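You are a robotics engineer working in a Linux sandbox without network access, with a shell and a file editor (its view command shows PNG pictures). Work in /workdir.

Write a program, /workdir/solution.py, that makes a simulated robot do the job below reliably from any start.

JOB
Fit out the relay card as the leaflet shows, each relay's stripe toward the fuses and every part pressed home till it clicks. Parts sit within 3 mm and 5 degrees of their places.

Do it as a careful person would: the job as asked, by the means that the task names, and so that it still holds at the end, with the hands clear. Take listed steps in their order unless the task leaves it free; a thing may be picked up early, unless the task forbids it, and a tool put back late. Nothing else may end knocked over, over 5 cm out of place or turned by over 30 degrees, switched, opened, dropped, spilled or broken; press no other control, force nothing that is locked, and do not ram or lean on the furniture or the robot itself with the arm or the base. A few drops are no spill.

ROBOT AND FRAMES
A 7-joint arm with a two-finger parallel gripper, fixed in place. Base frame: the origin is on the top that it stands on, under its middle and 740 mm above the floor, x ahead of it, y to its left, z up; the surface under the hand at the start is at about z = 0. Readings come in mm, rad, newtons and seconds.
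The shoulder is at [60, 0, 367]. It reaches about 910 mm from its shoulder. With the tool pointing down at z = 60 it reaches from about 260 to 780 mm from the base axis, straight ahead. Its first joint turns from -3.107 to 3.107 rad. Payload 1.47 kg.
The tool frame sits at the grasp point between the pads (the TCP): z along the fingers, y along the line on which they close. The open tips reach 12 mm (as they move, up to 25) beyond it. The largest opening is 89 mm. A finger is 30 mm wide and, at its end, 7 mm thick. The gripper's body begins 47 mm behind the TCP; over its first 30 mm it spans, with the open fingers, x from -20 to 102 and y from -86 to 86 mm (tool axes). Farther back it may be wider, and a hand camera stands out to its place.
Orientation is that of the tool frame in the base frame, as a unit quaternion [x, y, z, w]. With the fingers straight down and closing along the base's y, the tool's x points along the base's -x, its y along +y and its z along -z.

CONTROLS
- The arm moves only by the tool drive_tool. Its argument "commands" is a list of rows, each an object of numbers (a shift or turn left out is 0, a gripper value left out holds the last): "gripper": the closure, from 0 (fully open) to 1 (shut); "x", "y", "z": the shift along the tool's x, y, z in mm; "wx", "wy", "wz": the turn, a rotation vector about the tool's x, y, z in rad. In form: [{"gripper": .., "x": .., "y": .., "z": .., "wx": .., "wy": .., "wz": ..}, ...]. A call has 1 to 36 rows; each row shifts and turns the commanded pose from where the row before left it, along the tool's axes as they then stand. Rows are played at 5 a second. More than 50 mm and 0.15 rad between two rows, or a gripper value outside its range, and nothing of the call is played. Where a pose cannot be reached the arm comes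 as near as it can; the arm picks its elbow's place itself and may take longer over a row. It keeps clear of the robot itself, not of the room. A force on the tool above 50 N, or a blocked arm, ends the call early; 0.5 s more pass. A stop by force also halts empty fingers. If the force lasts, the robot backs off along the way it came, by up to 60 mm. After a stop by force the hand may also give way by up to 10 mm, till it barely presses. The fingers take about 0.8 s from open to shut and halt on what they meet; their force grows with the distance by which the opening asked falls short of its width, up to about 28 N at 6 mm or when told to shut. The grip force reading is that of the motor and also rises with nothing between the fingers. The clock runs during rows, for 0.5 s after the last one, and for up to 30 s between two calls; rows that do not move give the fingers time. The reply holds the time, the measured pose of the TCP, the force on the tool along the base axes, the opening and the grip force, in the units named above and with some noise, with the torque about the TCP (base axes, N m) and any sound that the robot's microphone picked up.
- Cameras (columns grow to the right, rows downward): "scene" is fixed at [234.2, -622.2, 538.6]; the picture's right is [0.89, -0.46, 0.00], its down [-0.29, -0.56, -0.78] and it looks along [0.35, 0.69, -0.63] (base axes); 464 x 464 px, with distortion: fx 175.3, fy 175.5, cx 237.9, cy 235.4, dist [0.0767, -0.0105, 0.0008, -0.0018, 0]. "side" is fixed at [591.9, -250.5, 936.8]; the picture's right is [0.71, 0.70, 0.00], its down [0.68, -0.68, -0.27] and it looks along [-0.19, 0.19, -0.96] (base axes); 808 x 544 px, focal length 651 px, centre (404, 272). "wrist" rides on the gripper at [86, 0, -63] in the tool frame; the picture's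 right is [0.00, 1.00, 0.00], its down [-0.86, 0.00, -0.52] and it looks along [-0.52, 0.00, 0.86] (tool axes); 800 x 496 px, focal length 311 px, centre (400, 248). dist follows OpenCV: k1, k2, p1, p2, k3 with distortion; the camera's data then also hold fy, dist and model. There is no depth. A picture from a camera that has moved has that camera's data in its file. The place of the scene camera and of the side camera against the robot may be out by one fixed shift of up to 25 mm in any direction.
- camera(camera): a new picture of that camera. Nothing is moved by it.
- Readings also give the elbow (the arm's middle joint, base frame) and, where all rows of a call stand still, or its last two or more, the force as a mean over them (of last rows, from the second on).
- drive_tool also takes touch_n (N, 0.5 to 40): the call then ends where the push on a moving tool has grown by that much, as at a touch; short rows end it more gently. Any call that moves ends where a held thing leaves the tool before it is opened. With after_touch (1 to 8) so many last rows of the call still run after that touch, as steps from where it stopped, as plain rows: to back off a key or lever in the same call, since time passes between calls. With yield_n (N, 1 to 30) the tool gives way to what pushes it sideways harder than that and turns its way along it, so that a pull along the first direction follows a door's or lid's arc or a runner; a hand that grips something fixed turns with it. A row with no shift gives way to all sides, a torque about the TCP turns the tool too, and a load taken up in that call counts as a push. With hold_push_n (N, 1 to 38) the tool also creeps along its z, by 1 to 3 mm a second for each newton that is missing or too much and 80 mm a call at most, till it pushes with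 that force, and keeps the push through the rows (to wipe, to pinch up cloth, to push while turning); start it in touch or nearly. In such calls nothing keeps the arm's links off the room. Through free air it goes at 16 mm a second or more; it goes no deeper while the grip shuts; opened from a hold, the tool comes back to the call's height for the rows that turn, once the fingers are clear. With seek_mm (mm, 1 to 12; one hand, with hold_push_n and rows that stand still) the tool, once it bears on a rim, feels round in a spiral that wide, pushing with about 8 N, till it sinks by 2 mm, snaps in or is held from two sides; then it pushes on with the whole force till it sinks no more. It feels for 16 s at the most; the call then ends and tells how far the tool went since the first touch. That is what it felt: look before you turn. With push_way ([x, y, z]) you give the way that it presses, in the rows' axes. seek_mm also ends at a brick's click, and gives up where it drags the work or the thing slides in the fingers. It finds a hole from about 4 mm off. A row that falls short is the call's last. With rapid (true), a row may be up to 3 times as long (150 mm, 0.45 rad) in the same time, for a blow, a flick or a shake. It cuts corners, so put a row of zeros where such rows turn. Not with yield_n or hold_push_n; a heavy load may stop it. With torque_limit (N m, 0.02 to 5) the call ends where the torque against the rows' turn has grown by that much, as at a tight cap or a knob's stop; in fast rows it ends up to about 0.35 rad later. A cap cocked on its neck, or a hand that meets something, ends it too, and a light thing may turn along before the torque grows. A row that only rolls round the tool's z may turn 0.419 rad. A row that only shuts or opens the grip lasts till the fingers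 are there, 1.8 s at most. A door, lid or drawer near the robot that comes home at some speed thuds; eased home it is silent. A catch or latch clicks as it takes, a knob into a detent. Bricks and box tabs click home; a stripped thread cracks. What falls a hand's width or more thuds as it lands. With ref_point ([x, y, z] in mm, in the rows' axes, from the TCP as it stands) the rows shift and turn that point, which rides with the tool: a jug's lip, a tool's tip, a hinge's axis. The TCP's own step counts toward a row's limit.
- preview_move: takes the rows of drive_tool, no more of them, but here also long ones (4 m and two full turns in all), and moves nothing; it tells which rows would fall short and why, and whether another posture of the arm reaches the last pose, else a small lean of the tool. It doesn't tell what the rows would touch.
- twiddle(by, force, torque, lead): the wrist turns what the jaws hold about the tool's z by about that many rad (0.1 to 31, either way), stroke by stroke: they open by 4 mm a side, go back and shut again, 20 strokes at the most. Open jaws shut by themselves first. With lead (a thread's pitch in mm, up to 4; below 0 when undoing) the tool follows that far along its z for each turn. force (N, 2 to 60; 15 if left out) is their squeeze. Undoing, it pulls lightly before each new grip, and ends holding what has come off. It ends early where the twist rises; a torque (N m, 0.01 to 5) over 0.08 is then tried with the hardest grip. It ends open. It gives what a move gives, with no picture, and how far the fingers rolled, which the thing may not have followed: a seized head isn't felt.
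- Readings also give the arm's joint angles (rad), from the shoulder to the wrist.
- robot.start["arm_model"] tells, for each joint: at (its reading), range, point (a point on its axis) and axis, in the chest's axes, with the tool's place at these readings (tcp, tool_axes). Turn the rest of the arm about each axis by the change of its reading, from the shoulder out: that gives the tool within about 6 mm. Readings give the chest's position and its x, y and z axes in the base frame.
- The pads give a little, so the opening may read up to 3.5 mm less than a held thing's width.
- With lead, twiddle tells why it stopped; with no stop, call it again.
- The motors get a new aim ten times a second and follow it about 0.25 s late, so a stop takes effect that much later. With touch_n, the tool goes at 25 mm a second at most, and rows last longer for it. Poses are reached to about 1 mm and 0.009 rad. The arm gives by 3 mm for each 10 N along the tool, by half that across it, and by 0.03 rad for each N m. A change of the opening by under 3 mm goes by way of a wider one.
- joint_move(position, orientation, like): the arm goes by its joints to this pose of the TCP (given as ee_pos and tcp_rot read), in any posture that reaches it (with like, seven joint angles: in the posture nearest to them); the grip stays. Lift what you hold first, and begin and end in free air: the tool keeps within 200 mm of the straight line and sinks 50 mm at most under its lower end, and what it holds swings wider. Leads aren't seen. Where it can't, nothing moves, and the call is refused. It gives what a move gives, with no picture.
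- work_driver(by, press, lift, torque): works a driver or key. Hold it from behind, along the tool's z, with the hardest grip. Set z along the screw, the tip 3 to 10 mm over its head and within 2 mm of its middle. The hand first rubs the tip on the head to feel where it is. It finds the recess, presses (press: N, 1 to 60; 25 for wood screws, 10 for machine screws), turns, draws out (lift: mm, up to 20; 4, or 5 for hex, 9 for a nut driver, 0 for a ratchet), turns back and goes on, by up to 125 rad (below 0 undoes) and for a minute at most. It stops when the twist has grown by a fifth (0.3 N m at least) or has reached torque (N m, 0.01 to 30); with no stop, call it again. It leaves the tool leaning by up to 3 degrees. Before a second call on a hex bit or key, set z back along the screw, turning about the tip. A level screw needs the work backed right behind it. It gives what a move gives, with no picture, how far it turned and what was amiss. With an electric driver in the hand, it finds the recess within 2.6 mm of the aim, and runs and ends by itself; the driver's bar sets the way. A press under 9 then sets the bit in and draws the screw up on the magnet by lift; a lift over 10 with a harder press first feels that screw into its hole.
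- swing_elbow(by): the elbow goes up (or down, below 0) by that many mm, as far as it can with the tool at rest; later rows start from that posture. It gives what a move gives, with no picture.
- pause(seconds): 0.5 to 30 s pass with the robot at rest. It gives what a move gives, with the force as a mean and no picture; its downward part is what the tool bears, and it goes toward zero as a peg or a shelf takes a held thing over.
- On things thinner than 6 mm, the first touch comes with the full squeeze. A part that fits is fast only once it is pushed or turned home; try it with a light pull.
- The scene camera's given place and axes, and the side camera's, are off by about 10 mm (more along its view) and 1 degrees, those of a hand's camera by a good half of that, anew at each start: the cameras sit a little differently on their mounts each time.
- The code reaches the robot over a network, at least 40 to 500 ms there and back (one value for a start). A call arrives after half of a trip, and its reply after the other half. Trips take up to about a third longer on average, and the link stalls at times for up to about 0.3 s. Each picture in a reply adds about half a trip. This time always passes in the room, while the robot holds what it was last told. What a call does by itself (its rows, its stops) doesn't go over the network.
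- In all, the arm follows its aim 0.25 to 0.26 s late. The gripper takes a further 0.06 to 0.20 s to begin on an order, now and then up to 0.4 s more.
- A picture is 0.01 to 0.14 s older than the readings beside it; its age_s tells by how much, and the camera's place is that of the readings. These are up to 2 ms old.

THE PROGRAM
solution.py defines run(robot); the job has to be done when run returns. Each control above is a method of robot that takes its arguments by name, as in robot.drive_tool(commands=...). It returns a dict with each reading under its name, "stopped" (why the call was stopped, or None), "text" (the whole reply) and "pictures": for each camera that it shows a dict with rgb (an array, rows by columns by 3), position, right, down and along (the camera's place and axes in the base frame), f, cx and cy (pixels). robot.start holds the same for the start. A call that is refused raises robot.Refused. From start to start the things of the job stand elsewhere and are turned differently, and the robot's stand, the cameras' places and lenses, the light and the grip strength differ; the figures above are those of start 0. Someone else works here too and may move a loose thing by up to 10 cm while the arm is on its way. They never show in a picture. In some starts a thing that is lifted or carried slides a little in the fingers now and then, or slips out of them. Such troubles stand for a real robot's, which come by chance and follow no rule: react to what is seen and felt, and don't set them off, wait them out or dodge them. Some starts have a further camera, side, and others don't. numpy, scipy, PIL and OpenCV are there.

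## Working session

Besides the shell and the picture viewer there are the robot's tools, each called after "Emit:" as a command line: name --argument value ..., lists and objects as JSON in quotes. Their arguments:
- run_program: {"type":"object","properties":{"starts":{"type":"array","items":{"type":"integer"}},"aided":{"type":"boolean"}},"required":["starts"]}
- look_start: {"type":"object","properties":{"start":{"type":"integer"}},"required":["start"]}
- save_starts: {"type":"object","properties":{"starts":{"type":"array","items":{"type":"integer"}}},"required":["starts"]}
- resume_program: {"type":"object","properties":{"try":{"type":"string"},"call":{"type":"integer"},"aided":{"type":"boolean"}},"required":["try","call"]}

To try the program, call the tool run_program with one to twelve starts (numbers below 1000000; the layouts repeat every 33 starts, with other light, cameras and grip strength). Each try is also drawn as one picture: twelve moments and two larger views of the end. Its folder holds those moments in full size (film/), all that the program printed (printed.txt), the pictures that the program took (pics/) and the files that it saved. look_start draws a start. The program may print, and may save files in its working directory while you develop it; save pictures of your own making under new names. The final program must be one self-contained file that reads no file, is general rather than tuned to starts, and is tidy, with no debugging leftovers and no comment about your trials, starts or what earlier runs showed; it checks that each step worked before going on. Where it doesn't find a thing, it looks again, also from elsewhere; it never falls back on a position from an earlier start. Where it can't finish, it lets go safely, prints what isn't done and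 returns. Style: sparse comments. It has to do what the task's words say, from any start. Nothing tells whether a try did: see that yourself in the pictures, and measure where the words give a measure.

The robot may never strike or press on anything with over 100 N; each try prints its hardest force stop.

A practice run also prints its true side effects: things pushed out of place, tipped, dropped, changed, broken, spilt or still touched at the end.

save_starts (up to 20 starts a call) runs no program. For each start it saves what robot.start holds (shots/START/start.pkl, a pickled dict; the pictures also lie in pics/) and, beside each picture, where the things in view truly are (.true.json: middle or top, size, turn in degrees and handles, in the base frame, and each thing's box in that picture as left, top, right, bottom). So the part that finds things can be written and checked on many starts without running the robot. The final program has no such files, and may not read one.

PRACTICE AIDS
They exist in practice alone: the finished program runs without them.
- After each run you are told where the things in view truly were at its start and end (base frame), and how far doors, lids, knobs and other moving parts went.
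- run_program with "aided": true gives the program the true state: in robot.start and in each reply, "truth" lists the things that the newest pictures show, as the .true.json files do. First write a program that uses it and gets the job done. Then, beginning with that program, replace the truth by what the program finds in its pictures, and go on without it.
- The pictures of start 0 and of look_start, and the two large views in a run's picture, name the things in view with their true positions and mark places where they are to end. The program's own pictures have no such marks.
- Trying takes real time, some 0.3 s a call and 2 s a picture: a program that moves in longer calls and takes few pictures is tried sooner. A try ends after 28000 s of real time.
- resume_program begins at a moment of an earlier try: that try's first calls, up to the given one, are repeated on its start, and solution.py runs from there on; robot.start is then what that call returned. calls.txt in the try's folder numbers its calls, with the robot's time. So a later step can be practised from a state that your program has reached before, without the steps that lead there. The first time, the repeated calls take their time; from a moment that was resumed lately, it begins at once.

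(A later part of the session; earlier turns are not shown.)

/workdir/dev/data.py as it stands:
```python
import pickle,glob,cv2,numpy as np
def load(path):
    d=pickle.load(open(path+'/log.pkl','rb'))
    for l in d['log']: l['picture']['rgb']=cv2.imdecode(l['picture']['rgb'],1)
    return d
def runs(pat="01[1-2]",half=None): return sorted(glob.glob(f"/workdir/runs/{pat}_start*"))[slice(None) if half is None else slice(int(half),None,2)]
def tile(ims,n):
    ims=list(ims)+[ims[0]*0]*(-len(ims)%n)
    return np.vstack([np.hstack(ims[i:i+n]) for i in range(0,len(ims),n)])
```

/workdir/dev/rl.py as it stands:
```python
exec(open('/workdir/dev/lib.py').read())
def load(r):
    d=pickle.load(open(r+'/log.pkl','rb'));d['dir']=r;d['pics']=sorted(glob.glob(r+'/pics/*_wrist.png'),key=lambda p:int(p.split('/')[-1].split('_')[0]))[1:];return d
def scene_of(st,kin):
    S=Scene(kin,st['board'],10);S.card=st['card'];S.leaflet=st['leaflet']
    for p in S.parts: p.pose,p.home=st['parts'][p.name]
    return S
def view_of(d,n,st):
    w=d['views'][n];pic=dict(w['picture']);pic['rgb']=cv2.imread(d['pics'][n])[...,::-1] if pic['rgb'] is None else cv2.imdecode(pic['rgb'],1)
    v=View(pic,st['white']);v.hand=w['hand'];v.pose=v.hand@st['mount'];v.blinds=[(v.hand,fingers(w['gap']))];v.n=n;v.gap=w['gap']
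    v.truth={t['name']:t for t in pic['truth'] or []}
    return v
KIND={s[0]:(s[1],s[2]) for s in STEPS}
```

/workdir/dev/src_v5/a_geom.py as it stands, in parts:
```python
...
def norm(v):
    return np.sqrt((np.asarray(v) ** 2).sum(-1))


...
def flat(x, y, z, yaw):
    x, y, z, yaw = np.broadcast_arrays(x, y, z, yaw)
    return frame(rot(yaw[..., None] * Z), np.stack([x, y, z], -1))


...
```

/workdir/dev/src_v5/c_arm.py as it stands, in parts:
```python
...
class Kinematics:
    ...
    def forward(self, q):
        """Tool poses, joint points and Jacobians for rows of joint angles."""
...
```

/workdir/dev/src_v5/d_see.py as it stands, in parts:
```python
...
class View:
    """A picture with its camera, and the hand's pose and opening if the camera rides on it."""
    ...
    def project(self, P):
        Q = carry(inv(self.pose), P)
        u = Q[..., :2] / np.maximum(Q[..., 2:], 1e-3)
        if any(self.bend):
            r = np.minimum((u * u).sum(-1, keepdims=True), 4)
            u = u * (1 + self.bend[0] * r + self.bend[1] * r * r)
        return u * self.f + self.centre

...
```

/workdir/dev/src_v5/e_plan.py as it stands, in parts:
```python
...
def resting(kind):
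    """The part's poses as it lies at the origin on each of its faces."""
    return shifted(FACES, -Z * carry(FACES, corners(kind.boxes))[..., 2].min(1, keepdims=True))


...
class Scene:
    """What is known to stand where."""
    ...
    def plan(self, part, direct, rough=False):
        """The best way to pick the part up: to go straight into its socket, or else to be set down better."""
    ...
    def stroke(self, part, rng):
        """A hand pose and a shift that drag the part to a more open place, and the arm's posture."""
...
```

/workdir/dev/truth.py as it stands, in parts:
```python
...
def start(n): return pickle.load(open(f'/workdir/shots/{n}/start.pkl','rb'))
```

View /workdir/runs/022_start202/film.png

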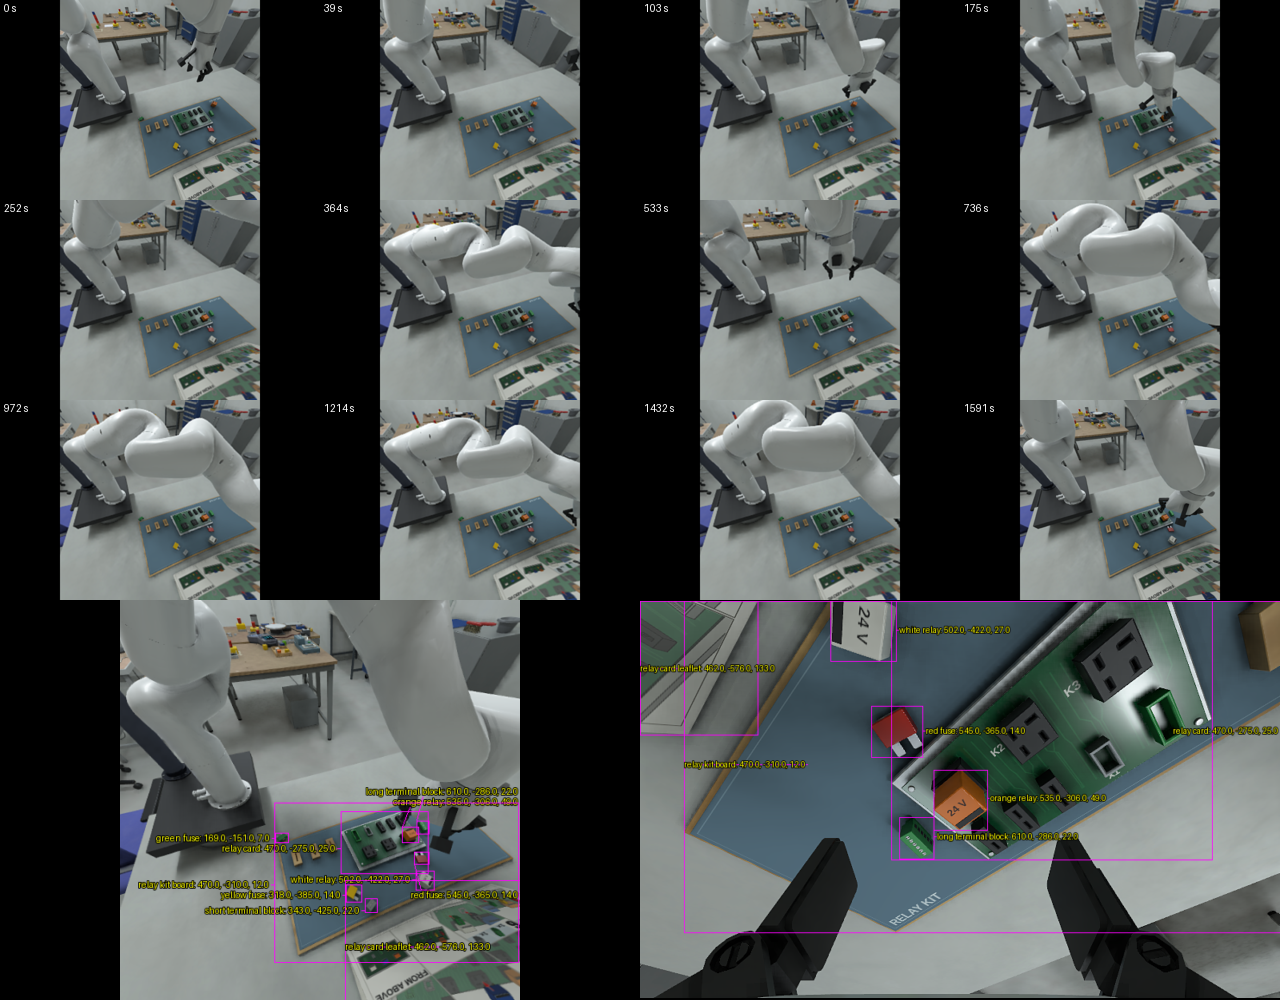

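```bash
cd /workdir/runs/022_start202; ls; ls pics | wc -l; sed -n 1,3p calls.txt | cut -c1-300; grep -n -i "snap\|click\|thud" calls.txt | cut -c1-200; for s in /workdir/runs/022_*; do echo $s $(grep -c -i "snap" $s/calls.txt); done
```

```text
calls.txt
film
film.png
pics
printed.txt
solution.py
356
1 3.3 s joint_move
2 4.4 s drive_tool
3 4.6 s camera
/workdir/runs/022_start200 0
/workdir/runs/022_start201 0
/workdir/runs/022_start202 0
/workdir/runs/022_start203 0
/workdir/runs/022_start204 0
/workdir/runs/022_start205 0
/workdir/runs/022_start206 0
/workdir/runs/022_start207 0
/workdir/runs/022_start208 0
/workdir/runs/022_start209 0
```

```bash
cd /workdir/runs/022_start202; sed -n 60,150p calls.txt | tr '\n' ';'; ls pics | sed -n 1,100p | tr '\n' ' '
```

```text
60 141.7 s joint_move;61 142.8 s drive_tool;62 143.0 s camera;63 145.3 s drive_tool;64 145.5 s camera;65 147.7 s drive_tool;66 150.7 s drive_tool;67 154.7 s drive_tool;68 156.6 s drive_tool;69 158.5 s drive_tool;70 159.4 s drive_tool;71 162.0 s drive_tool;72 164.5 s joint_move;73 165.6 s drive_tool;74 165.8 s camera;75 170.2 s joint_move;76 171.3 s drive_tool;77 171.5 s camera;78 175.3 s joint_move;79 176.4 s drive_tool;80 176.6 s camera;81 180.4 s joint_move;82 182.3 s joint_move;83 183.7 s drive_tool;84 183.9 s camera;85 186.2 s drive_tool;86 188.1 s joint_move;87 189.4 s drive_tool;88 189.6 s camera;89 191.9 s drive_tool;90 194.8 s joint_move;91 196.0 s drive_tool;92 196.2 s camera;93 210.9 s drive_tool;94 212.0 s drive_tool;95 215.4 s joint_move;96 217.1 s drive_tool;97 217.3 s camera;98 219.1 s drive_tool;99 221.4 s drive_tool;100 224.0 s joint_move;101 225.3 s drive_tool;102 225.5 s camera;103 227.8 s drive_tool;104 231.0 s joint_move;105 232.1 s drive_tool;106 232.3 s camera;107 236.3 s joint_move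;108 238.9 s joint_move;109 240.0 s drive_tool;110 240.2 s camera;111 252.1 s joint_move;112 253.3 s drive_tool;113 253.4 s camera;114 256.8 s joint_move;115 258.1 s drive_tool;116 258.3 s camera;117 261.0 s joint_move;118 262.1 s drive_tool;119 262.3 s camera;120 266.1 s joint_move;121 267.2 s drive_tool;122 267.4 s camera;123 270.7 s joint_move;124 272.5 s drive_tool;125 272.8 s camera;126 276.3 s joint_move;127 277.4 s drive_tool;128 277.6 s camera;129 290.1 s joint_move;130 291.8 s joint_move;131 293.6 s joint_move;132 295.3 s joint_move;133 296.4 s drive_tool;134 296.6 s camera;135 301.8 s joint_move;136 302.9 s drive_tool;137 303.2 s camera;138 305.4 s drive_tool;139 308.3 s joint_move;140 311.2 s joint_move;141 312.4 s drive_tool;142 312.6 s camera;143 326.6 s drive_tool;144 329.6 s joint_move;145 330.7 s drive_tool;146 330.9 s camera;147 332.9 s drive_tool;148 335.0 s joint_move;149 337.0 s joint_move;150 339.0 s joint_move;000_scene.json 000_scene.png 000_side.json 000_side.png 000_wrist.json 000_wrist.png 003_wrist.json 003_wrist.png 007_wrist.json 007_wrist.png 011_wrist.json 011_wrist.png 015_wrist.json 015_wrist.png 019_wrist.json 019_wrist.png 023_wrist.json 023_wrist.png 027_wrist.json 027_wrist.png 030_wrist.json 030_wrist.png 034_wrist.json 034_wrist.png 038_wrist.json 038_wrist.png 042_wrist.json 042_wrist.png 046_wrist.json 046_wrist.png 051_wrist.json 051_wrist.png 055_wrist.json 055_wrist.png 061_wrist.json 061_wrist.png 067_wrist.json 067_wrist.png 078_wrist.json 078_wrist.png 080_wrist.json 080_wrist.png 093_wrist.json 093_wrist.png 096_wrist.json 096_wrist.png 100_wrist.json 100_wrist.png 104_wrist.json 104_wrist.png 109_wrist.json 109_wrist.png 113_wrist.json 113_wrist.png 120_wrist.json 120_wrist.png 126_wrist.json 126_wrist.png 130_wrist.json 130_wrist.png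 135_wrist.json 135_wrist.png 139_wrist.json 139_wrist.png 142_wrist.json 142_wrist.png 145_wrist.json 145_wrist.png 149_wrist.json 149_wrist.png 152_wrist.json 152_wrist.png 155_wrist.json 155_wrist.png 162_wrist.json 162_wrist.png 165_wrist.json 165_wrist.png 171_wrist.json 171_wrist.png 176_wrist.json 176_wrist.png 183_wrist.json 183_wrist.png 188_wrist.json 188_wrist.png 193_wrist.json 193_wrist.png 196_wrist.json 196_wrist.png 199_wrist.json 199_wrist.png 202_wrist.json 202_wrist.png 206_wrist.json 206_wrist.png 209_wrist.json 209_wrist.png 214_wrist.json 214_wrist.png 
```

```bash
cd /workdir/dev; cat > t_202.py <<'E'
exec(open('lib.py').read())
import json
ims=[]
for n in '096 100 104 109 113 120 126 130 135'.split():
    p='/workdir/runs/022_start202/pics/%s_wrist'%n
    j=json.load(open(p+'.json'));im=cv2.imread(p+'.png');j['rgb']=im[...,::-1]
    v=View(j)
    for P,c in ((713,-498,14),(0,0,255)),((747,-556,14),(0,255,0)):
        cv2.circle(im,tuple(v.project(np.array([P],float))[0].astype(int).tolist()),30,c,1)
    cv2.putText(im,n,(10,30),0,1,(0,255,255),2);ims.append(cv2.resize(im,None,fx=.62,fy=.62,interpolation=cv2.INTER_AREA))
cv2.imwrite('a.jpg',np.vstack([np.hstack(ims[i:i+3]) for i in (0,3,6)]))
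st=pickle.load(open('/workdir/shots/4/start.pkl','rb'));K=Kinematics(st)
print(K.point,K.low,K.high,K.tool,K.rest)
rng=np.random.default_rng(0)
q=rng.uniform(K.low-.1,K.high+.1,(200000,7));q[:,3]=rng.uniform(K.low[3]-.1,1.2,len(q));T,P,J=K.forward(q)
d=norm(T[:,:3,3]-K.point[1]);i=np.argsort(-d)[:5];print(d[i],q[i])
d=norm(P[:,5]-K.point[1]);print('wrist',d.max(),q[d.argmax()],norm(T[0,:3,3]-P[0,5]))
E
python3 t_202.py
```

```text
[[  59.9     0.02  367.  ]
 [  59.9     0.02  367.  ]
 [  60.1    -0.18  660.  ]
 [  95.62  -38.76  660.  ]
 [ 316.31 -278.57  529.1 ]
 [ 316.31 -278.57  529.1 ]
 [ 367.73 -334.45  432.1 ]] [-2.95 -1.92 -2.95  0.05 -2.95 -1.56 -2.95] [2.95 1.96 2.95 2.91 2.95 3.01 2.95] [[  -1.     -0.      0.    367.73]
 [  -0.      1.     -0.   -334.45]
 [   0.     -0.     -1.    282.3 ]
 [   0.      0.      0.      1.  ]] [-0.81  0.   -0.02  2.17  0.    0.97  2.31]
[907.09 907.06 907.06 907.04 907.03] [[-0.46 -1.97  0.08  0.38 -0.05  0.07  1.57]
 [ 2.87  1.68  1.75  0.39  0.1   0.1  -2.77]
 [-0.12  1.36  0.06  0.4   3.02  0.51  0.11]
 [-0.53  0.52 -0.2   0.37 -0.08  0.08  1.69]
 [-1.27  1.57  0.46  0.42 -0.12  0.07 -1.35]]
wrist 648.9200048327624 [-2.28 -1.64  0.02  0.4  -0.77 -0.02  0.51] 258.21949005052727
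```

View /workdir/dev/a.jpg

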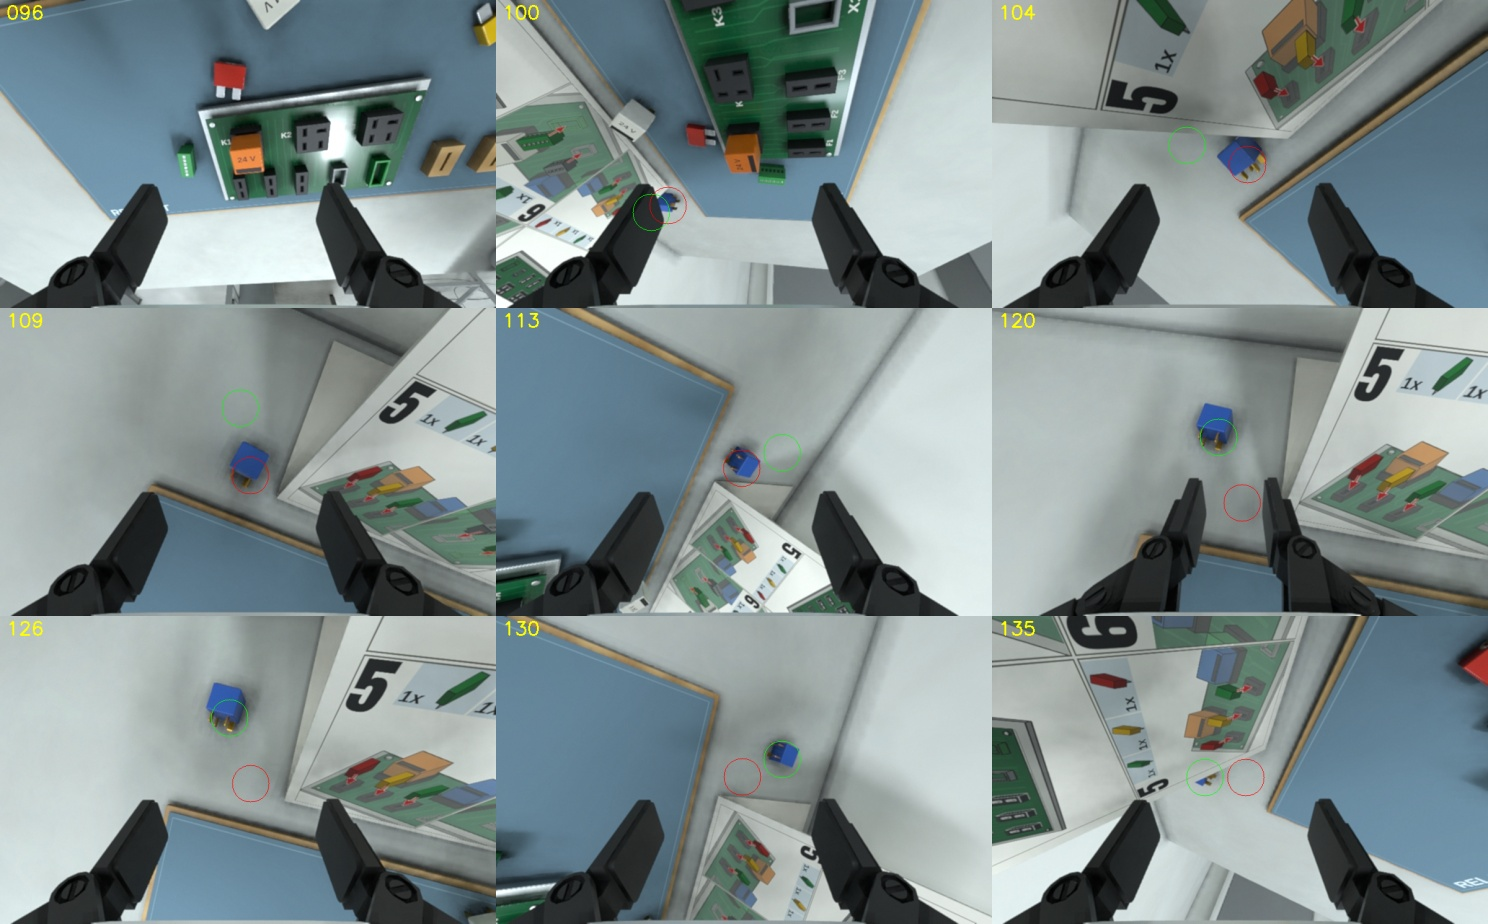

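```bash
cd /workdir/dev; cat > t_far.py <<'E'
exec(open('rl.py').read())
import json
# how far out parts lie in the layouts
far=[]
for s in range(33):
    seen={}
    for f in glob.glob('/workdir/shots/%d/pics/*.true.json'%s):
        j=json.load(open(f))
        for t in (j if isinstance(j,list) else j.get('things',j.get('truth',[]))):
            if t['name'] in KIND: seen[t['name']]=norm(np.array(t['centre'])-[60,0,367])
    far+=[(round(d),s,n) for n,d in seen.items()]
print(len(far),sorted(far)[::-1][:25])
d=load('/workdir/runs/019_start158');kin=Kinematics(d['start'])
rng=np.random.default_rng(0)
for i in 1,3,6:
  for D in 890,900,910,920,930,940:
    res=[]
    for rep in range(5):
        S=Scene(kin,flat(430,275,0,0),10);p=S.parts[i]
        R=resting(p.kind)[rng.choice([0,1,3] if i!=3 else [1,2])];z=R[2,3]
        p.pose=flat(60+np.sqrt(D*D-(367-z)**2),0,0,rng.random()*6.28)@R
        pl=S.plan(p,False);k='P'
        if not pl: pl=S.plan(p,False,True);k='R'
        if not pl:
            try: S.stroke(p,rng);k='D'
            except Trouble: k='-'
        res.append(k)
    print(p.name,D,''.join(res),flush=True)
E
time timeout 570 python3 t_far.py
```

```text
264 [(903, 7, 'green fuse'), (894, 4, 'blue relay'), (876, 8, 'short terminal block'), (872, 5, 'yellow fuse'), (870, 29, 'yellow fuse'), (863, 9, 'yellow fuse'), (862, 14, 'red fuse'), (858, 23, 'long terminal block'), (844, 11, 'short terminal block'), (836, 28, 'short terminal block'), (834, 24, 'yellow fuse'), (833, 21, 'yellow fuse'), (828, 26, 'short terminal block'), (825, 32, 'short terminal block'), (824, 22, 'short terminal block'), (821, 30, 'yellow fuse'), (809, 26, 'green fuse'), (809, 10, 'red fuse'), (802, 3, 'short terminal block'), (800, 31, 'short terminal block'), (797, 14, 'short terminal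 block'), (795, 25, 'red fuse'), (795, 7, 'red fuse'), (794, 17, 'red fuse'), (794, 12, 'green fuse')]
blue relay 890 PPPPR
blue relay 900 PRRPP
blue relay 910 RPPPP
blue relay 920 RRRPR
blue relay 930 RRPRR
blue relay 940 R----
red fuse 890 PRRPP
red fuse 900 RRPPR
red fuse 910 PRPPP
red fuse 920 PRPRP
red fuse 930 -RRR-
red fuse 940 ---R-
short terminal block 890 PPRPP
short terminal block 900 RPPPP
short terminal block 910 PPRPP
short terminal block 920 PRPPP
short terminal block 930 RR-R-
short terminal block 940 -----
real	7m57.505s
user	7m3.724s
sys	0m4.759s
```

View /workdir/runs/022_start207/film.png

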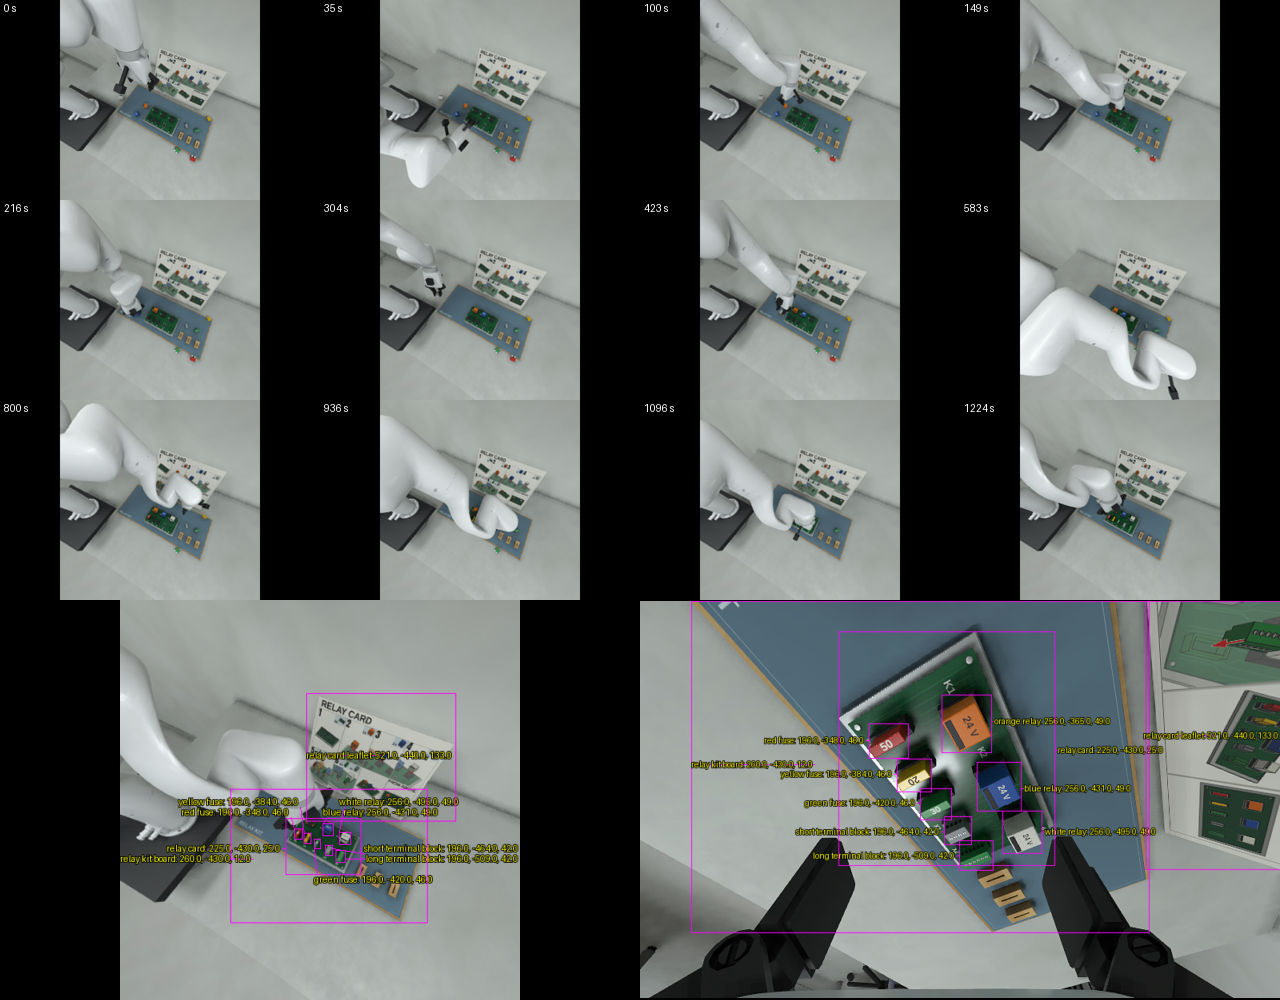

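Emit:
run_program --starts '[210,211,212,213,214,215,216,217,218,219,220]'

```text
start 210: the program ran to its end; ended at 1341 s after 701 calls; force stops 0; side effects: none; picture: runs/023_start210/film.png
truly, at the start (base frame, mm): orange relay middle [298.0, 30.0, 27.0], turned -39.0 degrees; blue relay middle [501.0, 115.0, 27.0], turned 114.0 degrees; white relay middle [369.0, 113.0, 27.0], turned -32.0 degrees; red fuse middle [711.0, -167.0, 14.0], turned -6.0 degrees; yellow fuse middle [680.0, -322.0, 11.0], turned 135.0 degrees; green fuse middle [760.0, -108.0, 9.0], turned 45.0 degrees; short terminal block middle [544.0, 9.0, 22.0], turned 26.0 degrees; long terminal block middle [619.0, -344.0, 22.0], turned -73.0 degrees; relay card middle [463.0, -74.0, 25.0], turned -45.0 degrees; relay kit board middle [488.0, -49.0, 12.0], turned -45.0 degrees; relay card leaflet middle [664.0, 142.0, 133.0], turned -45.0 degrees
truly, at the end (base frame, mm): orange relay middle [439.0, -6.0, 49.0], turned -45.0 degrees; blue relay middle [485.0, -52.0, 49.0], turned -45.0 degrees; white relay middle [531.0, -98.0, 49.0], turned -45.0 degrees; red fuse middle [385.0, -37.0, 46.0], turned -45.0 degrees; yellow fuse middle [410.0, -62.0, 46.0], turned 135.0 degrees; green fuse middle [436.0, -87.0, 46.0], turned 135.0 degrees; short terminal block middle [467.0, -119.0, 42.0], turned 135.0 degrees; long terminal block middle [498.0, -150.0, 42.0], turned -45.0 degrees; relay card middle [463.0, -74.0, 25.0], turned -45.0 degrees; relay kit board middle [488.0, -49.0, 12.0], turned -45.0 degrees; relay card leaflet middle [664.0, 142.0, 133.0], turned -45.0 degrees
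green fuse: it has slipped out of the fingers
All parts are fitted.

start 211: the program ran to its end; ended at 962 s after 522 calls; force stops 0; side effects: none; picture: runs/023_start211/film.png
truly, at the start (base frame, mm): orange relay middle [553.0, -405.0, 27.0], turned 82.0 degrees; blue relay middle [406.0, -375.0, 27.0], turned -166.0 degrees; white relay middle [627.0, -274.0, 27.0], turned -38.0 degrees; red fuse middle [119.0, -367.0, 5.0], turned -44.0 degrees; yellow fuse middle [310.0, -418.0, 14.0], turned -120.0 degrees; green fuse middle [488.0, -392.0, 14.0], turned 94.0 degrees; short terminal block middle [90.0, -267.0, 13.0], turned -113.0 degrees; long terminal block middle [253.0, -342.0, 22.0], turned 153.0 degrees; relay card middle [470.0, -275.0, 25.0], turned -180.0 degrees; relay kit board middle [470.0, -310.0, 12.0], turned -180.0 degrees; relay card leaflet middle [470.0, -575.0, 133.0], turned -180.0 degrees
truly, at the end (base frame, mm): orange relay middle [535.0, -306.0, 49.0], turned 180.0 degrees; blue relay middle [470.0, -306.0, 49.0], turned 180.0 degrees; white relay middle [405.0, -306.0, 49.0], turned 180.0 degrees; red fuse middle [552.0, -246.0, 46.0], turned 0.0 degrees; yellow fuse middle [516.0, -246.0, 46.0], turned 0.0 degrees; green fuse middle [480.0, -246.0, 46.0], turned 0.0 degrees; short terminal block middle [436.0, -246.0, 42.0], turned 0.0 degrees; long terminal block middle [392.0, -246.0, 42.0], turned 180.0 degrees; relay card middle [470.0, -275.0, 25.0], turned 180.0 degrees; relay kit board middle [470.0, -310.0, 12.0], turned -180.0 degrees; relay card leaflet middle [470.0, -575.0, 133.0], turned -180.0 degrees
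All parts are fitted.

start 212: the program ran to its end; ended at 9231 s after 5256 calls; force stops 0; side effects: rc fuse red on the floor; picture: runs/023_start212/film.png
truly, at the start (base frame, mm): orange relay middle [165.0, 348.0, 27.0], turned 128.0 degrees; blue relay middle [270.0, 433.0, 27.0], turned 4.0 degrees; white relay middle [238.0, 294.0, 27.0], turned -51.0 degrees; red fuse middle [814.0, 215.0, 9.0], turned 180.0 degrees; yellow fuse middle [497.0, 174.0, 14.0], turned 106.0 degrees; green fuse middle [603.0, 391.0, 14.0], turned 156.0 degrees; short terminal block middle [702.0, 323.0, 22.0], turned 81.0 degrees; long terminal block middle [406.0, 399.0, 22.0], turned -138.0 degrees; relay card middle [480.0, 275.0, 25.0], turned 0.0 degrees; relay kit board middle [480.0, 310.0, 12.0], turned 0.0 degrees; relay card leaflet middle [532.0, 582.0, 133.0], turned 0.0 degrees
truly, at the end (base frame, mm): orange relay middle [415.0, 306.0, 49.0], turned 0.0 degrees; blue relay middle [480.0, 306.0, 49.0], turned 0.0 degrees; white relay middle [545.0, 306.0, 49.0], turned 0.0 degrees; red fuse middle [550.0, -185.0, -735.0], turned -93.0 degrees; yellow fuse middle [497.0, 174.0, 14.0], turned 106.0 degrees; green fuse middle [603.0, 391.0, 14.0], turned 155.0 degrees; short terminal block middle [702.0, 323.0, 22.0], turned 81.0 degrees; long terminal block middle [406.0, 399.0, 22.0], turned -138.0 degrees; relay card middle [480.0, 275.0, 25.0], turned 0.0 degrees; relay kit board middle [480.0, 310.0, 12.0], turned 0.0 degrees; relay card leaflet middle [532.0, 582.0, 133.0], turned 0.0 degrees
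orange relay: it has slipped out of the fingers
red fuse: it has slipped out of the fingers
red fuse: it is not to be found
red fuse: it is not to be found
red fuse: it is not to be found
red fuse: it is not to be found
red fuse: it is not to be found
red fuse: it is not to be found
red fuse: it is not to be found
red fuse: it is not to be found
red fuse: it is not to be found
red fuse: it is not to be found
red fuse: it is not to be found
red fuse: it is not to be found
red fuse: it is not to be found
red fuse: it is not to be found
red fuse: it is not to be found
red fuse: it is not to be found
red fuse: it is not to be found
red fuse: it is not to be found
red fuse: it is not to be found
red fuse: it is not to be found
red fuse: it is not to be found
red fuse: it is not to be found
red fuse: it is not to be found
red fuse: it is not to be found
red fuse: it is not to be found
Not fitted: red fuse, yellow fuse, green fuse, short terminal block, long terminal block

start 213: the program ran to its end; ended at 895 s after 507 calls; force stops 0; side effects: none; picture: runs/023_start213/film.png
truly, at the start (base frame, mm): orange relay middle [258.0, 93.0, 27.0], turned 52.0 degrees; blue relay middle [537.0, 7.0, 27.0], turned 148.0 degrees; white relay middle [338.0, 178.0, 27.0], turned 180.0 degrees; red fuse middle [489.0, -27.0, 14.0], turned 172.0 degrees; yellow fuse middle [533.0, -318.0, 14.0], turned 45.0 degrees; green fuse middle [433.0, 28.0, 14.0], turned 169.0 degrees; short terminal block middle [467.0, -321.0, 12.0], turned 154.0 degrees; long terminal block middle [672.0, -269.0, 22.0], turned -44.0 degrees; relay card leaflet middle [675.0, 70.0, 133.0], turned -45.0 degrees; relay card middle [463.0, -145.0, 25.0], turned -45.0 degrees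; relay kit board middle [488.0, -120.0, 12.0], turned -45.0 degrees
truly, at the end (base frame, mm): orange relay middle [439.0, -77.0, 49.0], turned -45.0 degrees; blue relay middle [485.0, -123.0, 49.0], turned -45.0 degrees; white relay middle [531.0, -169.0, 49.0], turned -45.0 degrees; red fuse middle [385.0, -107.0, 46.0], turned 135.0 degrees; yellow fuse middle [410.0, -133.0, 46.0], turned -45.0 degrees; green fuse middle [436.0, -158.0, 46.0], turned 135.0 degrees; short terminal block middle [467.0, -189.0, 42.0], turned 135.0 degrees; long terminal block middle [498.0, -221.0, 42.0], turned -45.0 degrees; relay card middle [463.0, -145.0, 25.0], turned -45.0 degrees; relay kit board middle [488.0, -120.0, 12.0], turned -45.0 degrees; relay card leaflet middle [675.0, 70.0, 133.0], turned -45.0 degrees
All parts are fitted.

start 214: the program ran to its end; ended at 1224 s after 683 calls; force stops 0; side effects: none; picture: runs/023_start214/film.png
truly, at the start (base frame, mm): orange relay middle [-25.0, 288.0, 14.0], turned -39.0 degrees; blue relay middle [-76.0, 360.0, 18.0], turned 34.0 degrees; white relay middle [247.0, 352.0, 27.0], turned 45.0 degrees; red fuse middle [328.0, 395.0, 14.0], turned -88.0 degrees; yellow fuse middle [623.0, 289.0, 14.0], turned 63.0 degrees; green fuse middle [271.0, 400.0, 14.0], turned 114.0 degrees; short terminal block middle [566.0, 135.0, 22.0], turned -165.0 degrees; long terminal block middle [507.0, 97.0, 8.0], turned 101.0 degrees; relay card middle [330.0, 225.0, 25.0], turned 0.0 degrees; relay kit board middle [330.0, 260.0, 12.0], turned 0.0 degrees; relay card leaflet middle [330.0, 525.0, 133.0], turned 0.0 degrees
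truly, at the end (base frame, mm): orange relay middle [265.0, 256.0, 49.0], turned 0.0 degrees; blue relay middle [330.0, 256.0, 49.0], turned 0.0 degrees; white relay middle [395.0, 256.0, 49.0], turned 0.0 degrees; red fuse middle [248.0, 196.0, 46.0], turned 180.0 degrees; yellow fuse middle [284.0, 196.0, 46.0], turned 180.0 degrees; green fuse middle [320.0, 196.0, 46.0], turned 0.0 degrees; short terminal block middle [364.0, 196.0, 42.0], turned 180.0 degrees; long terminal block middle [408.0, 196.0, 42.0], turned 0.0 degrees; relay card middle [330.0, 225.0, 25.0], turned 0.0 degrees; relay kit board middle [330.0, 260.0, 12.0], turned 0.0 degrees; relay card leaflet middle [330.0, 525.0, 133.0], turned 0.0 degrees
red fuse: it will not go in
long terminal block: it has slid too far in the fingers
All parts are fitted.

start 215: the program ran to its end; ended at 1141 s after 629 calls; force stops 0; side effects: none; picture: runs/023_start215/film.png
truly, at the start (base frame, mm): orange relay middle [536.0, 443.0, 27.0], turned -70.0 degrees; blue relay middle [309.0, 310.0, 27.0], turned 108.0 degrees; white relay middle [177.0, 355.0, 27.0], turned 165.0 degrees; red fuse middle [723.0, 264.0, 19.0], turned 8.0 degrees; yellow fuse middle [683.0, 190.0, 14.0], turned 77.0 degrees; green fuse middle [456.0, 390.0, 14.0], turned -65.0 degrees; short terminal block middle [533.0, 391.0, 22.0], turned -15.0 degrees; long terminal block middle [651.0, 327.0, 22.0], turned -19.0 degrees; relay card middle [480.0, 275.0, 25.0], turned 0.0 degrees
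truly, at the end (base frame, mm): orange relay middle [416.0, 306.0, 49.0], turned 0.0 degrees; blue relay middle [481.0, 306.0, 49.0], turned 0.0 degrees; white relay middle [545.0, 306.0, 49.0], turned 0.0 degrees; red fuse middle [399.0, 246.0, 46.0], turned 0.0 degrees; yellow fuse middle [435.0, 246.0, 46.0], turned -180.0 degrees; green fuse middle [471.0, 246.0, 46.0], turned -180.0 degrees; short terminal block middle [515.0, 247.0, 42.0], turned -180.0 degrees; long terminal block middle [559.0, 247.0, 42.0], turned 180.0 degrees; relay card middle [480.0, 275.0, 25.0], turned 0.0 degrees; relay kit board middle [480.0, 310.0, 12.0], turned 0.0 degrees; relay card leaflet middle [480.0, 575.0, 133.0], turned 0.0 degrees
yellow fuse: it has slid too far in the fingers
green fuse: the grip missed it
All parts are fitted.

start 216: the program ran to its end; ended at 959 s after 517 calls; force stops 0; side effects: none; picture: runs/023_start216/film.png
truly, at the start (base frame, mm): orange relay middle [187.0, 253.0, 27.0], turned -27.0 degrees; blue relay middle [278.0, 178.0, 27.0], turned -62.0 degrees; white relay middle [542.0, 30.0, 27.0], turned -50.0 degrees; red fuse middle [549.0, -124.0, 14.0], turned 74.0 degrees; yellow fuse middle [616.0, -202.0, 5.0], turned -132.0 degrees; green fuse middle [528.0, -2.0, 14.0], turned -133.0 degrees; short terminal block middle [643.0, -119.0, 22.0], turned -130.0 degrees; long terminal block middle [359.0, -236.0, 13.0], turned 64.0 degrees; relay card leaflet middle [548.0, 271.0, 133.0], turned -46.0 degrees; relay kit board middle [382.0, 57.0, 12.0], turned -45.0 degrees; relay card middle [357.0, 32.0, 25.0], turned -45.0 degrees
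truly, at the end (base frame, mm): orange relay middle [333.0, 100.0, 49.0], turned -45.0 degrees; blue relay middle [379.0, 54.0, 49.0], turned -45.0 degrees; white relay middle [425.0, 8.0, 49.0], turned -45.0 degrees; red fuse middle [279.0, 69.0, 46.0], turned 135.0 degrees; yellow fuse middle [304.0, 44.0, 46.0], turned 135.0 degrees; green fuse middle [330.0, 19.0, 46.0], turned 135.0 degrees; short terminal block middle [361.0, -12.0, 42.0], turned -45.0 degrees; long terminal block middle [392.0, -44.0, 42.0], turned -45.0 degrees; relay card middle [357.0, 32.0, 25.0], turned -45.0 degrees; relay kit board middle [382.0, 57.0, 12.0], turned -45.0 degrees; relay card leaflet middle [548.0, 271.0, 133.0], turned -46.0 degrees
All parts are fitted.

start 217: the program ran to its end; ended at 1234 s after 602 calls; force stops 0; side effects: none; picture: runs/023_start217/film.png
truly, at the start (base frame, mm): orange relay middle [144.0, 409.0, 27.0], turned 147.0 degrees; blue relay middle [262.0, 462.0, 17.0], turned 96.0 degrees; white relay middle [252.0, 377.0, 27.0], turned -22.0 degrees; red fuse middle [512.0, 278.0, 14.0], turned 147.0 degrees; yellow fuse middle [559.0, 297.0, 14.0], turned 119.0 degrees; green fuse middle [559.0, 412.0, 14.0], turned -4.0 degrees; short terminal block middle [622.0, 377.0, 22.0], turned -92.0 degrees; long terminal block middle [460.0, 383.0, 22.0], turned 78.0 degrees; relay card leaflet middle [384.0, 577.0, 133.0], turned 0.0 degrees; relay card middle [330.0, 275.0, 25.0], turned 0.0 degrees; relay kit board middle [330.0, 310.0, 12.0], turned 0.0 degrees
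truly, at the end (base frame, mm): orange relay middle [265.0, 306.0, 49.0], turned 0.0 degrees; blue relay middle [330.0, 306.0, 50.0], turned 0.0 degrees; white relay middle [395.0, 306.0, 49.0], turned 0.0 degrees; red fuse middle [248.0, 246.0, 46.0], turned -180.0 degrees; yellow fuse middle [284.0, 246.0, 46.0], turned -180.0 degrees; green fuse middle [320.0, 246.0, 46.0], turned -180.0 degrees; short terminal block middle [364.0, 246.0, 42.0], turned -180.0 degrees; long terminal block middle [408.0, 246.0, 42.0], turned -180.0 degrees; relay card middle [330.0, 275.0, 25.0], turned 0.0 degrees; relay kit board middle [330.0, 310.0, 12.0], turned 0.0 degrees; relay card leaflet middle [384.0, 577.0, 133.0], turned 0.0 degrees
yellow fuse: it has slid too far in the fingers
All parts are fitted.

start 218: the program ran to its end; ended at 1105 s after 498 calls; force stops 0; side effects: none; picture: runs/023_start218/film.png
truly, at the start (base frame, mm): orange relay middle [346.0, 141.0, 27.0], turned -150.0 degrees; blue relay middle [457.0, 51.0, 27.0], turned -19.0 degrees; white relay middle [284.0, 27.0, 27.0], turned 62.0 degrees; red fuse middle [612.0, -82.0, 14.0], turned 13.0 degrees; yellow fuse middle [530.0, -13.0, 14.0], turned 43.0 degrees; green fuse middle [715.0, -193.0, 14.0], turned 107.0 degrees; short terminal block middle [571.0, -175.0, 22.0], turned 152.0 degrees; long terminal block middle [669.0, -121.0, 22.0], turned -111.0 degrees; relay card middle [428.0, -110.0, 25.0], turned -45.0 degrees; relay kit board middle [453.0, -85.0, 12.0], turned -45.0 degrees
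truly, at the end (base frame, mm): orange relay middle [404.0, -42.0, 49.0], turned -45.0 degrees; blue relay middle [450.0, -88.0, 49.0], turned -45.0 degrees; white relay middle [496.0, -134.0, 49.0], turned -45.0 degrees; red fuse middle [350.0, -72.0, 46.0], turned 135.0 degrees; yellow fuse middle [375.0, -98.0, 46.0], turned 135.0 degrees; green fuse middle [401.0, -123.0, 46.0], turned 135.0 degrees; short terminal block middle [432.0, -154.0, 42.0], turned 135.0 degrees; long terminal block middle [463.0, -185.0, 42.0], turned 135.0 degrees; relay card middle [428.0, -110.0, 25.0], turned -45.0 degrees; relay kit board middle [453.0, -85.0, 12.0], turned -45.0 degrees; relay card leaflet middle [701.0, 45.0, 133.0], turned -45.0 degrees
All parts are fitted.

start 219: the program ran to its end; ended at 797 s after 443 calls; force stops 0; side effects: none; picture: runs/023_start219/film.png
truly, at the start (base frame, mm): orange relay middle [236.0, 206.0, 27.0], turned 106.0 degrees; blue relay middle [288.0, 133.0, 27.0], turned -145.0 degrees; white relay middle [248.0, 290.0, 27.0], turned -52.0 degrees; red fuse middle [624.0, 312.0, 14.0], turned -46.0 degrees; yellow fuse middle [807.0, 96.0, 11.0], turned 180.0 degrees; green fuse middle [693.0, 41.0, 5.0], turned -27.0 degrees; short terminal block middle [510.0, 71.0, 22.0], turned 49.0 degrees; long terminal block middle [541.0, 340.0, 22.0], turned 163.0 degrees; relay card leaflet middle [480.0, 475.0, 133.0], turned 0.0 degrees
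truly, at the end (base frame, mm): orange relay middle [415.0, 206.0, 49.0], turned 0.0 degrees; blue relay middle [480.0, 206.0, 49.0], turned 0.0 degrees; white relay middle [545.0, 206.0, 49.0], turned 0.0 degrees; red fuse middle [398.0, 146.0, 46.0], turned 180.0 degrees; yellow fuse middle [434.0, 146.0, 46.0], turned 180.0 degrees; green fuse middle [470.0, 146.0, 46.0], turned 0.0 degrees; short terminal block middle [515.0, 146.0, 42.0], turned -180.0 degrees; long terminal block middle [558.0, 146.0, 42.0], turned 180.0 degrees; relay card middle [480.0, 175.0, 25.0], turned 0.0 degrees; relay kit board middle [480.0, 210.0, 12.0], turned 0.0 degrees; relay card leaflet middle [480.0, 475.0, 133.0], turned 0.0 degrees
All parts are fitted.

start 220: the program ran to its end; ended at 1080 s after 571 calls; force stops 0; side effects: none; picture: runs/023_start220/film.png
truly, at the start (base frame, mm): orange relay middle [421.0, 411.0, 18.0], turned -4.0 degrees; blue relay middle [61.0, 268.0, 27.0], turned 141.0 degrees; white relay middle [154.0, 374.0, 27.0], turned -69.0 degrees; red fuse middle [318.0, 371.0, 14.0], turned 97.0 degrees; yellow fuse middle [645.0, 387.0, 14.0], turned -140.0 degrees; green fuse middle [701.0, 155.0, 13.0], turned 180.0 degrees; short terminal block middle [758.0, 258.0, 13.0], turned -43.0 degrees; long terminal block middle [291.0, 324.0, 22.0], turned 141.0 degrees; relay card middle [380.0, 225.0, 25.0], turned 0.0 degrees; relay kit board middle [380.0, 260.0, 12.0], turned 0.0 degrees
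truly, at the end (base frame, mm): orange relay middle [315.0, 256.0, 49.0], turned 0.0 degrees; blue relay middle [380.0, 256.0, 49.0], turned 0.0 degrees; white relay middle [445.0, 256.0, 49.0], turned 0.0 degrees; red fuse middle [298.0, 196.0, 46.0], turned 180.0 degrees; yellow fuse middle [334.0, 196.0, 46.0], turned 180.0 degrees; green fuse middle [370.0, 196.0, 46.0], turned 180.0 degrees; short terminal block middle [414.0, 196.0, 42.0], turned -180.0 degrees; long terminal block middle [458.0, 196.0, 42.0], turned 0.0 degrees; relay card middle [380.0, 225.0, 25.0], turned 0.0 degrees; relay kit board middle [380.0, 260.0, 12.0], turned 0.0 degrees; relay card leaflet middle [380.0, 525.0, 133.0], turned 0.0 degrees
All parts are fitted.
```

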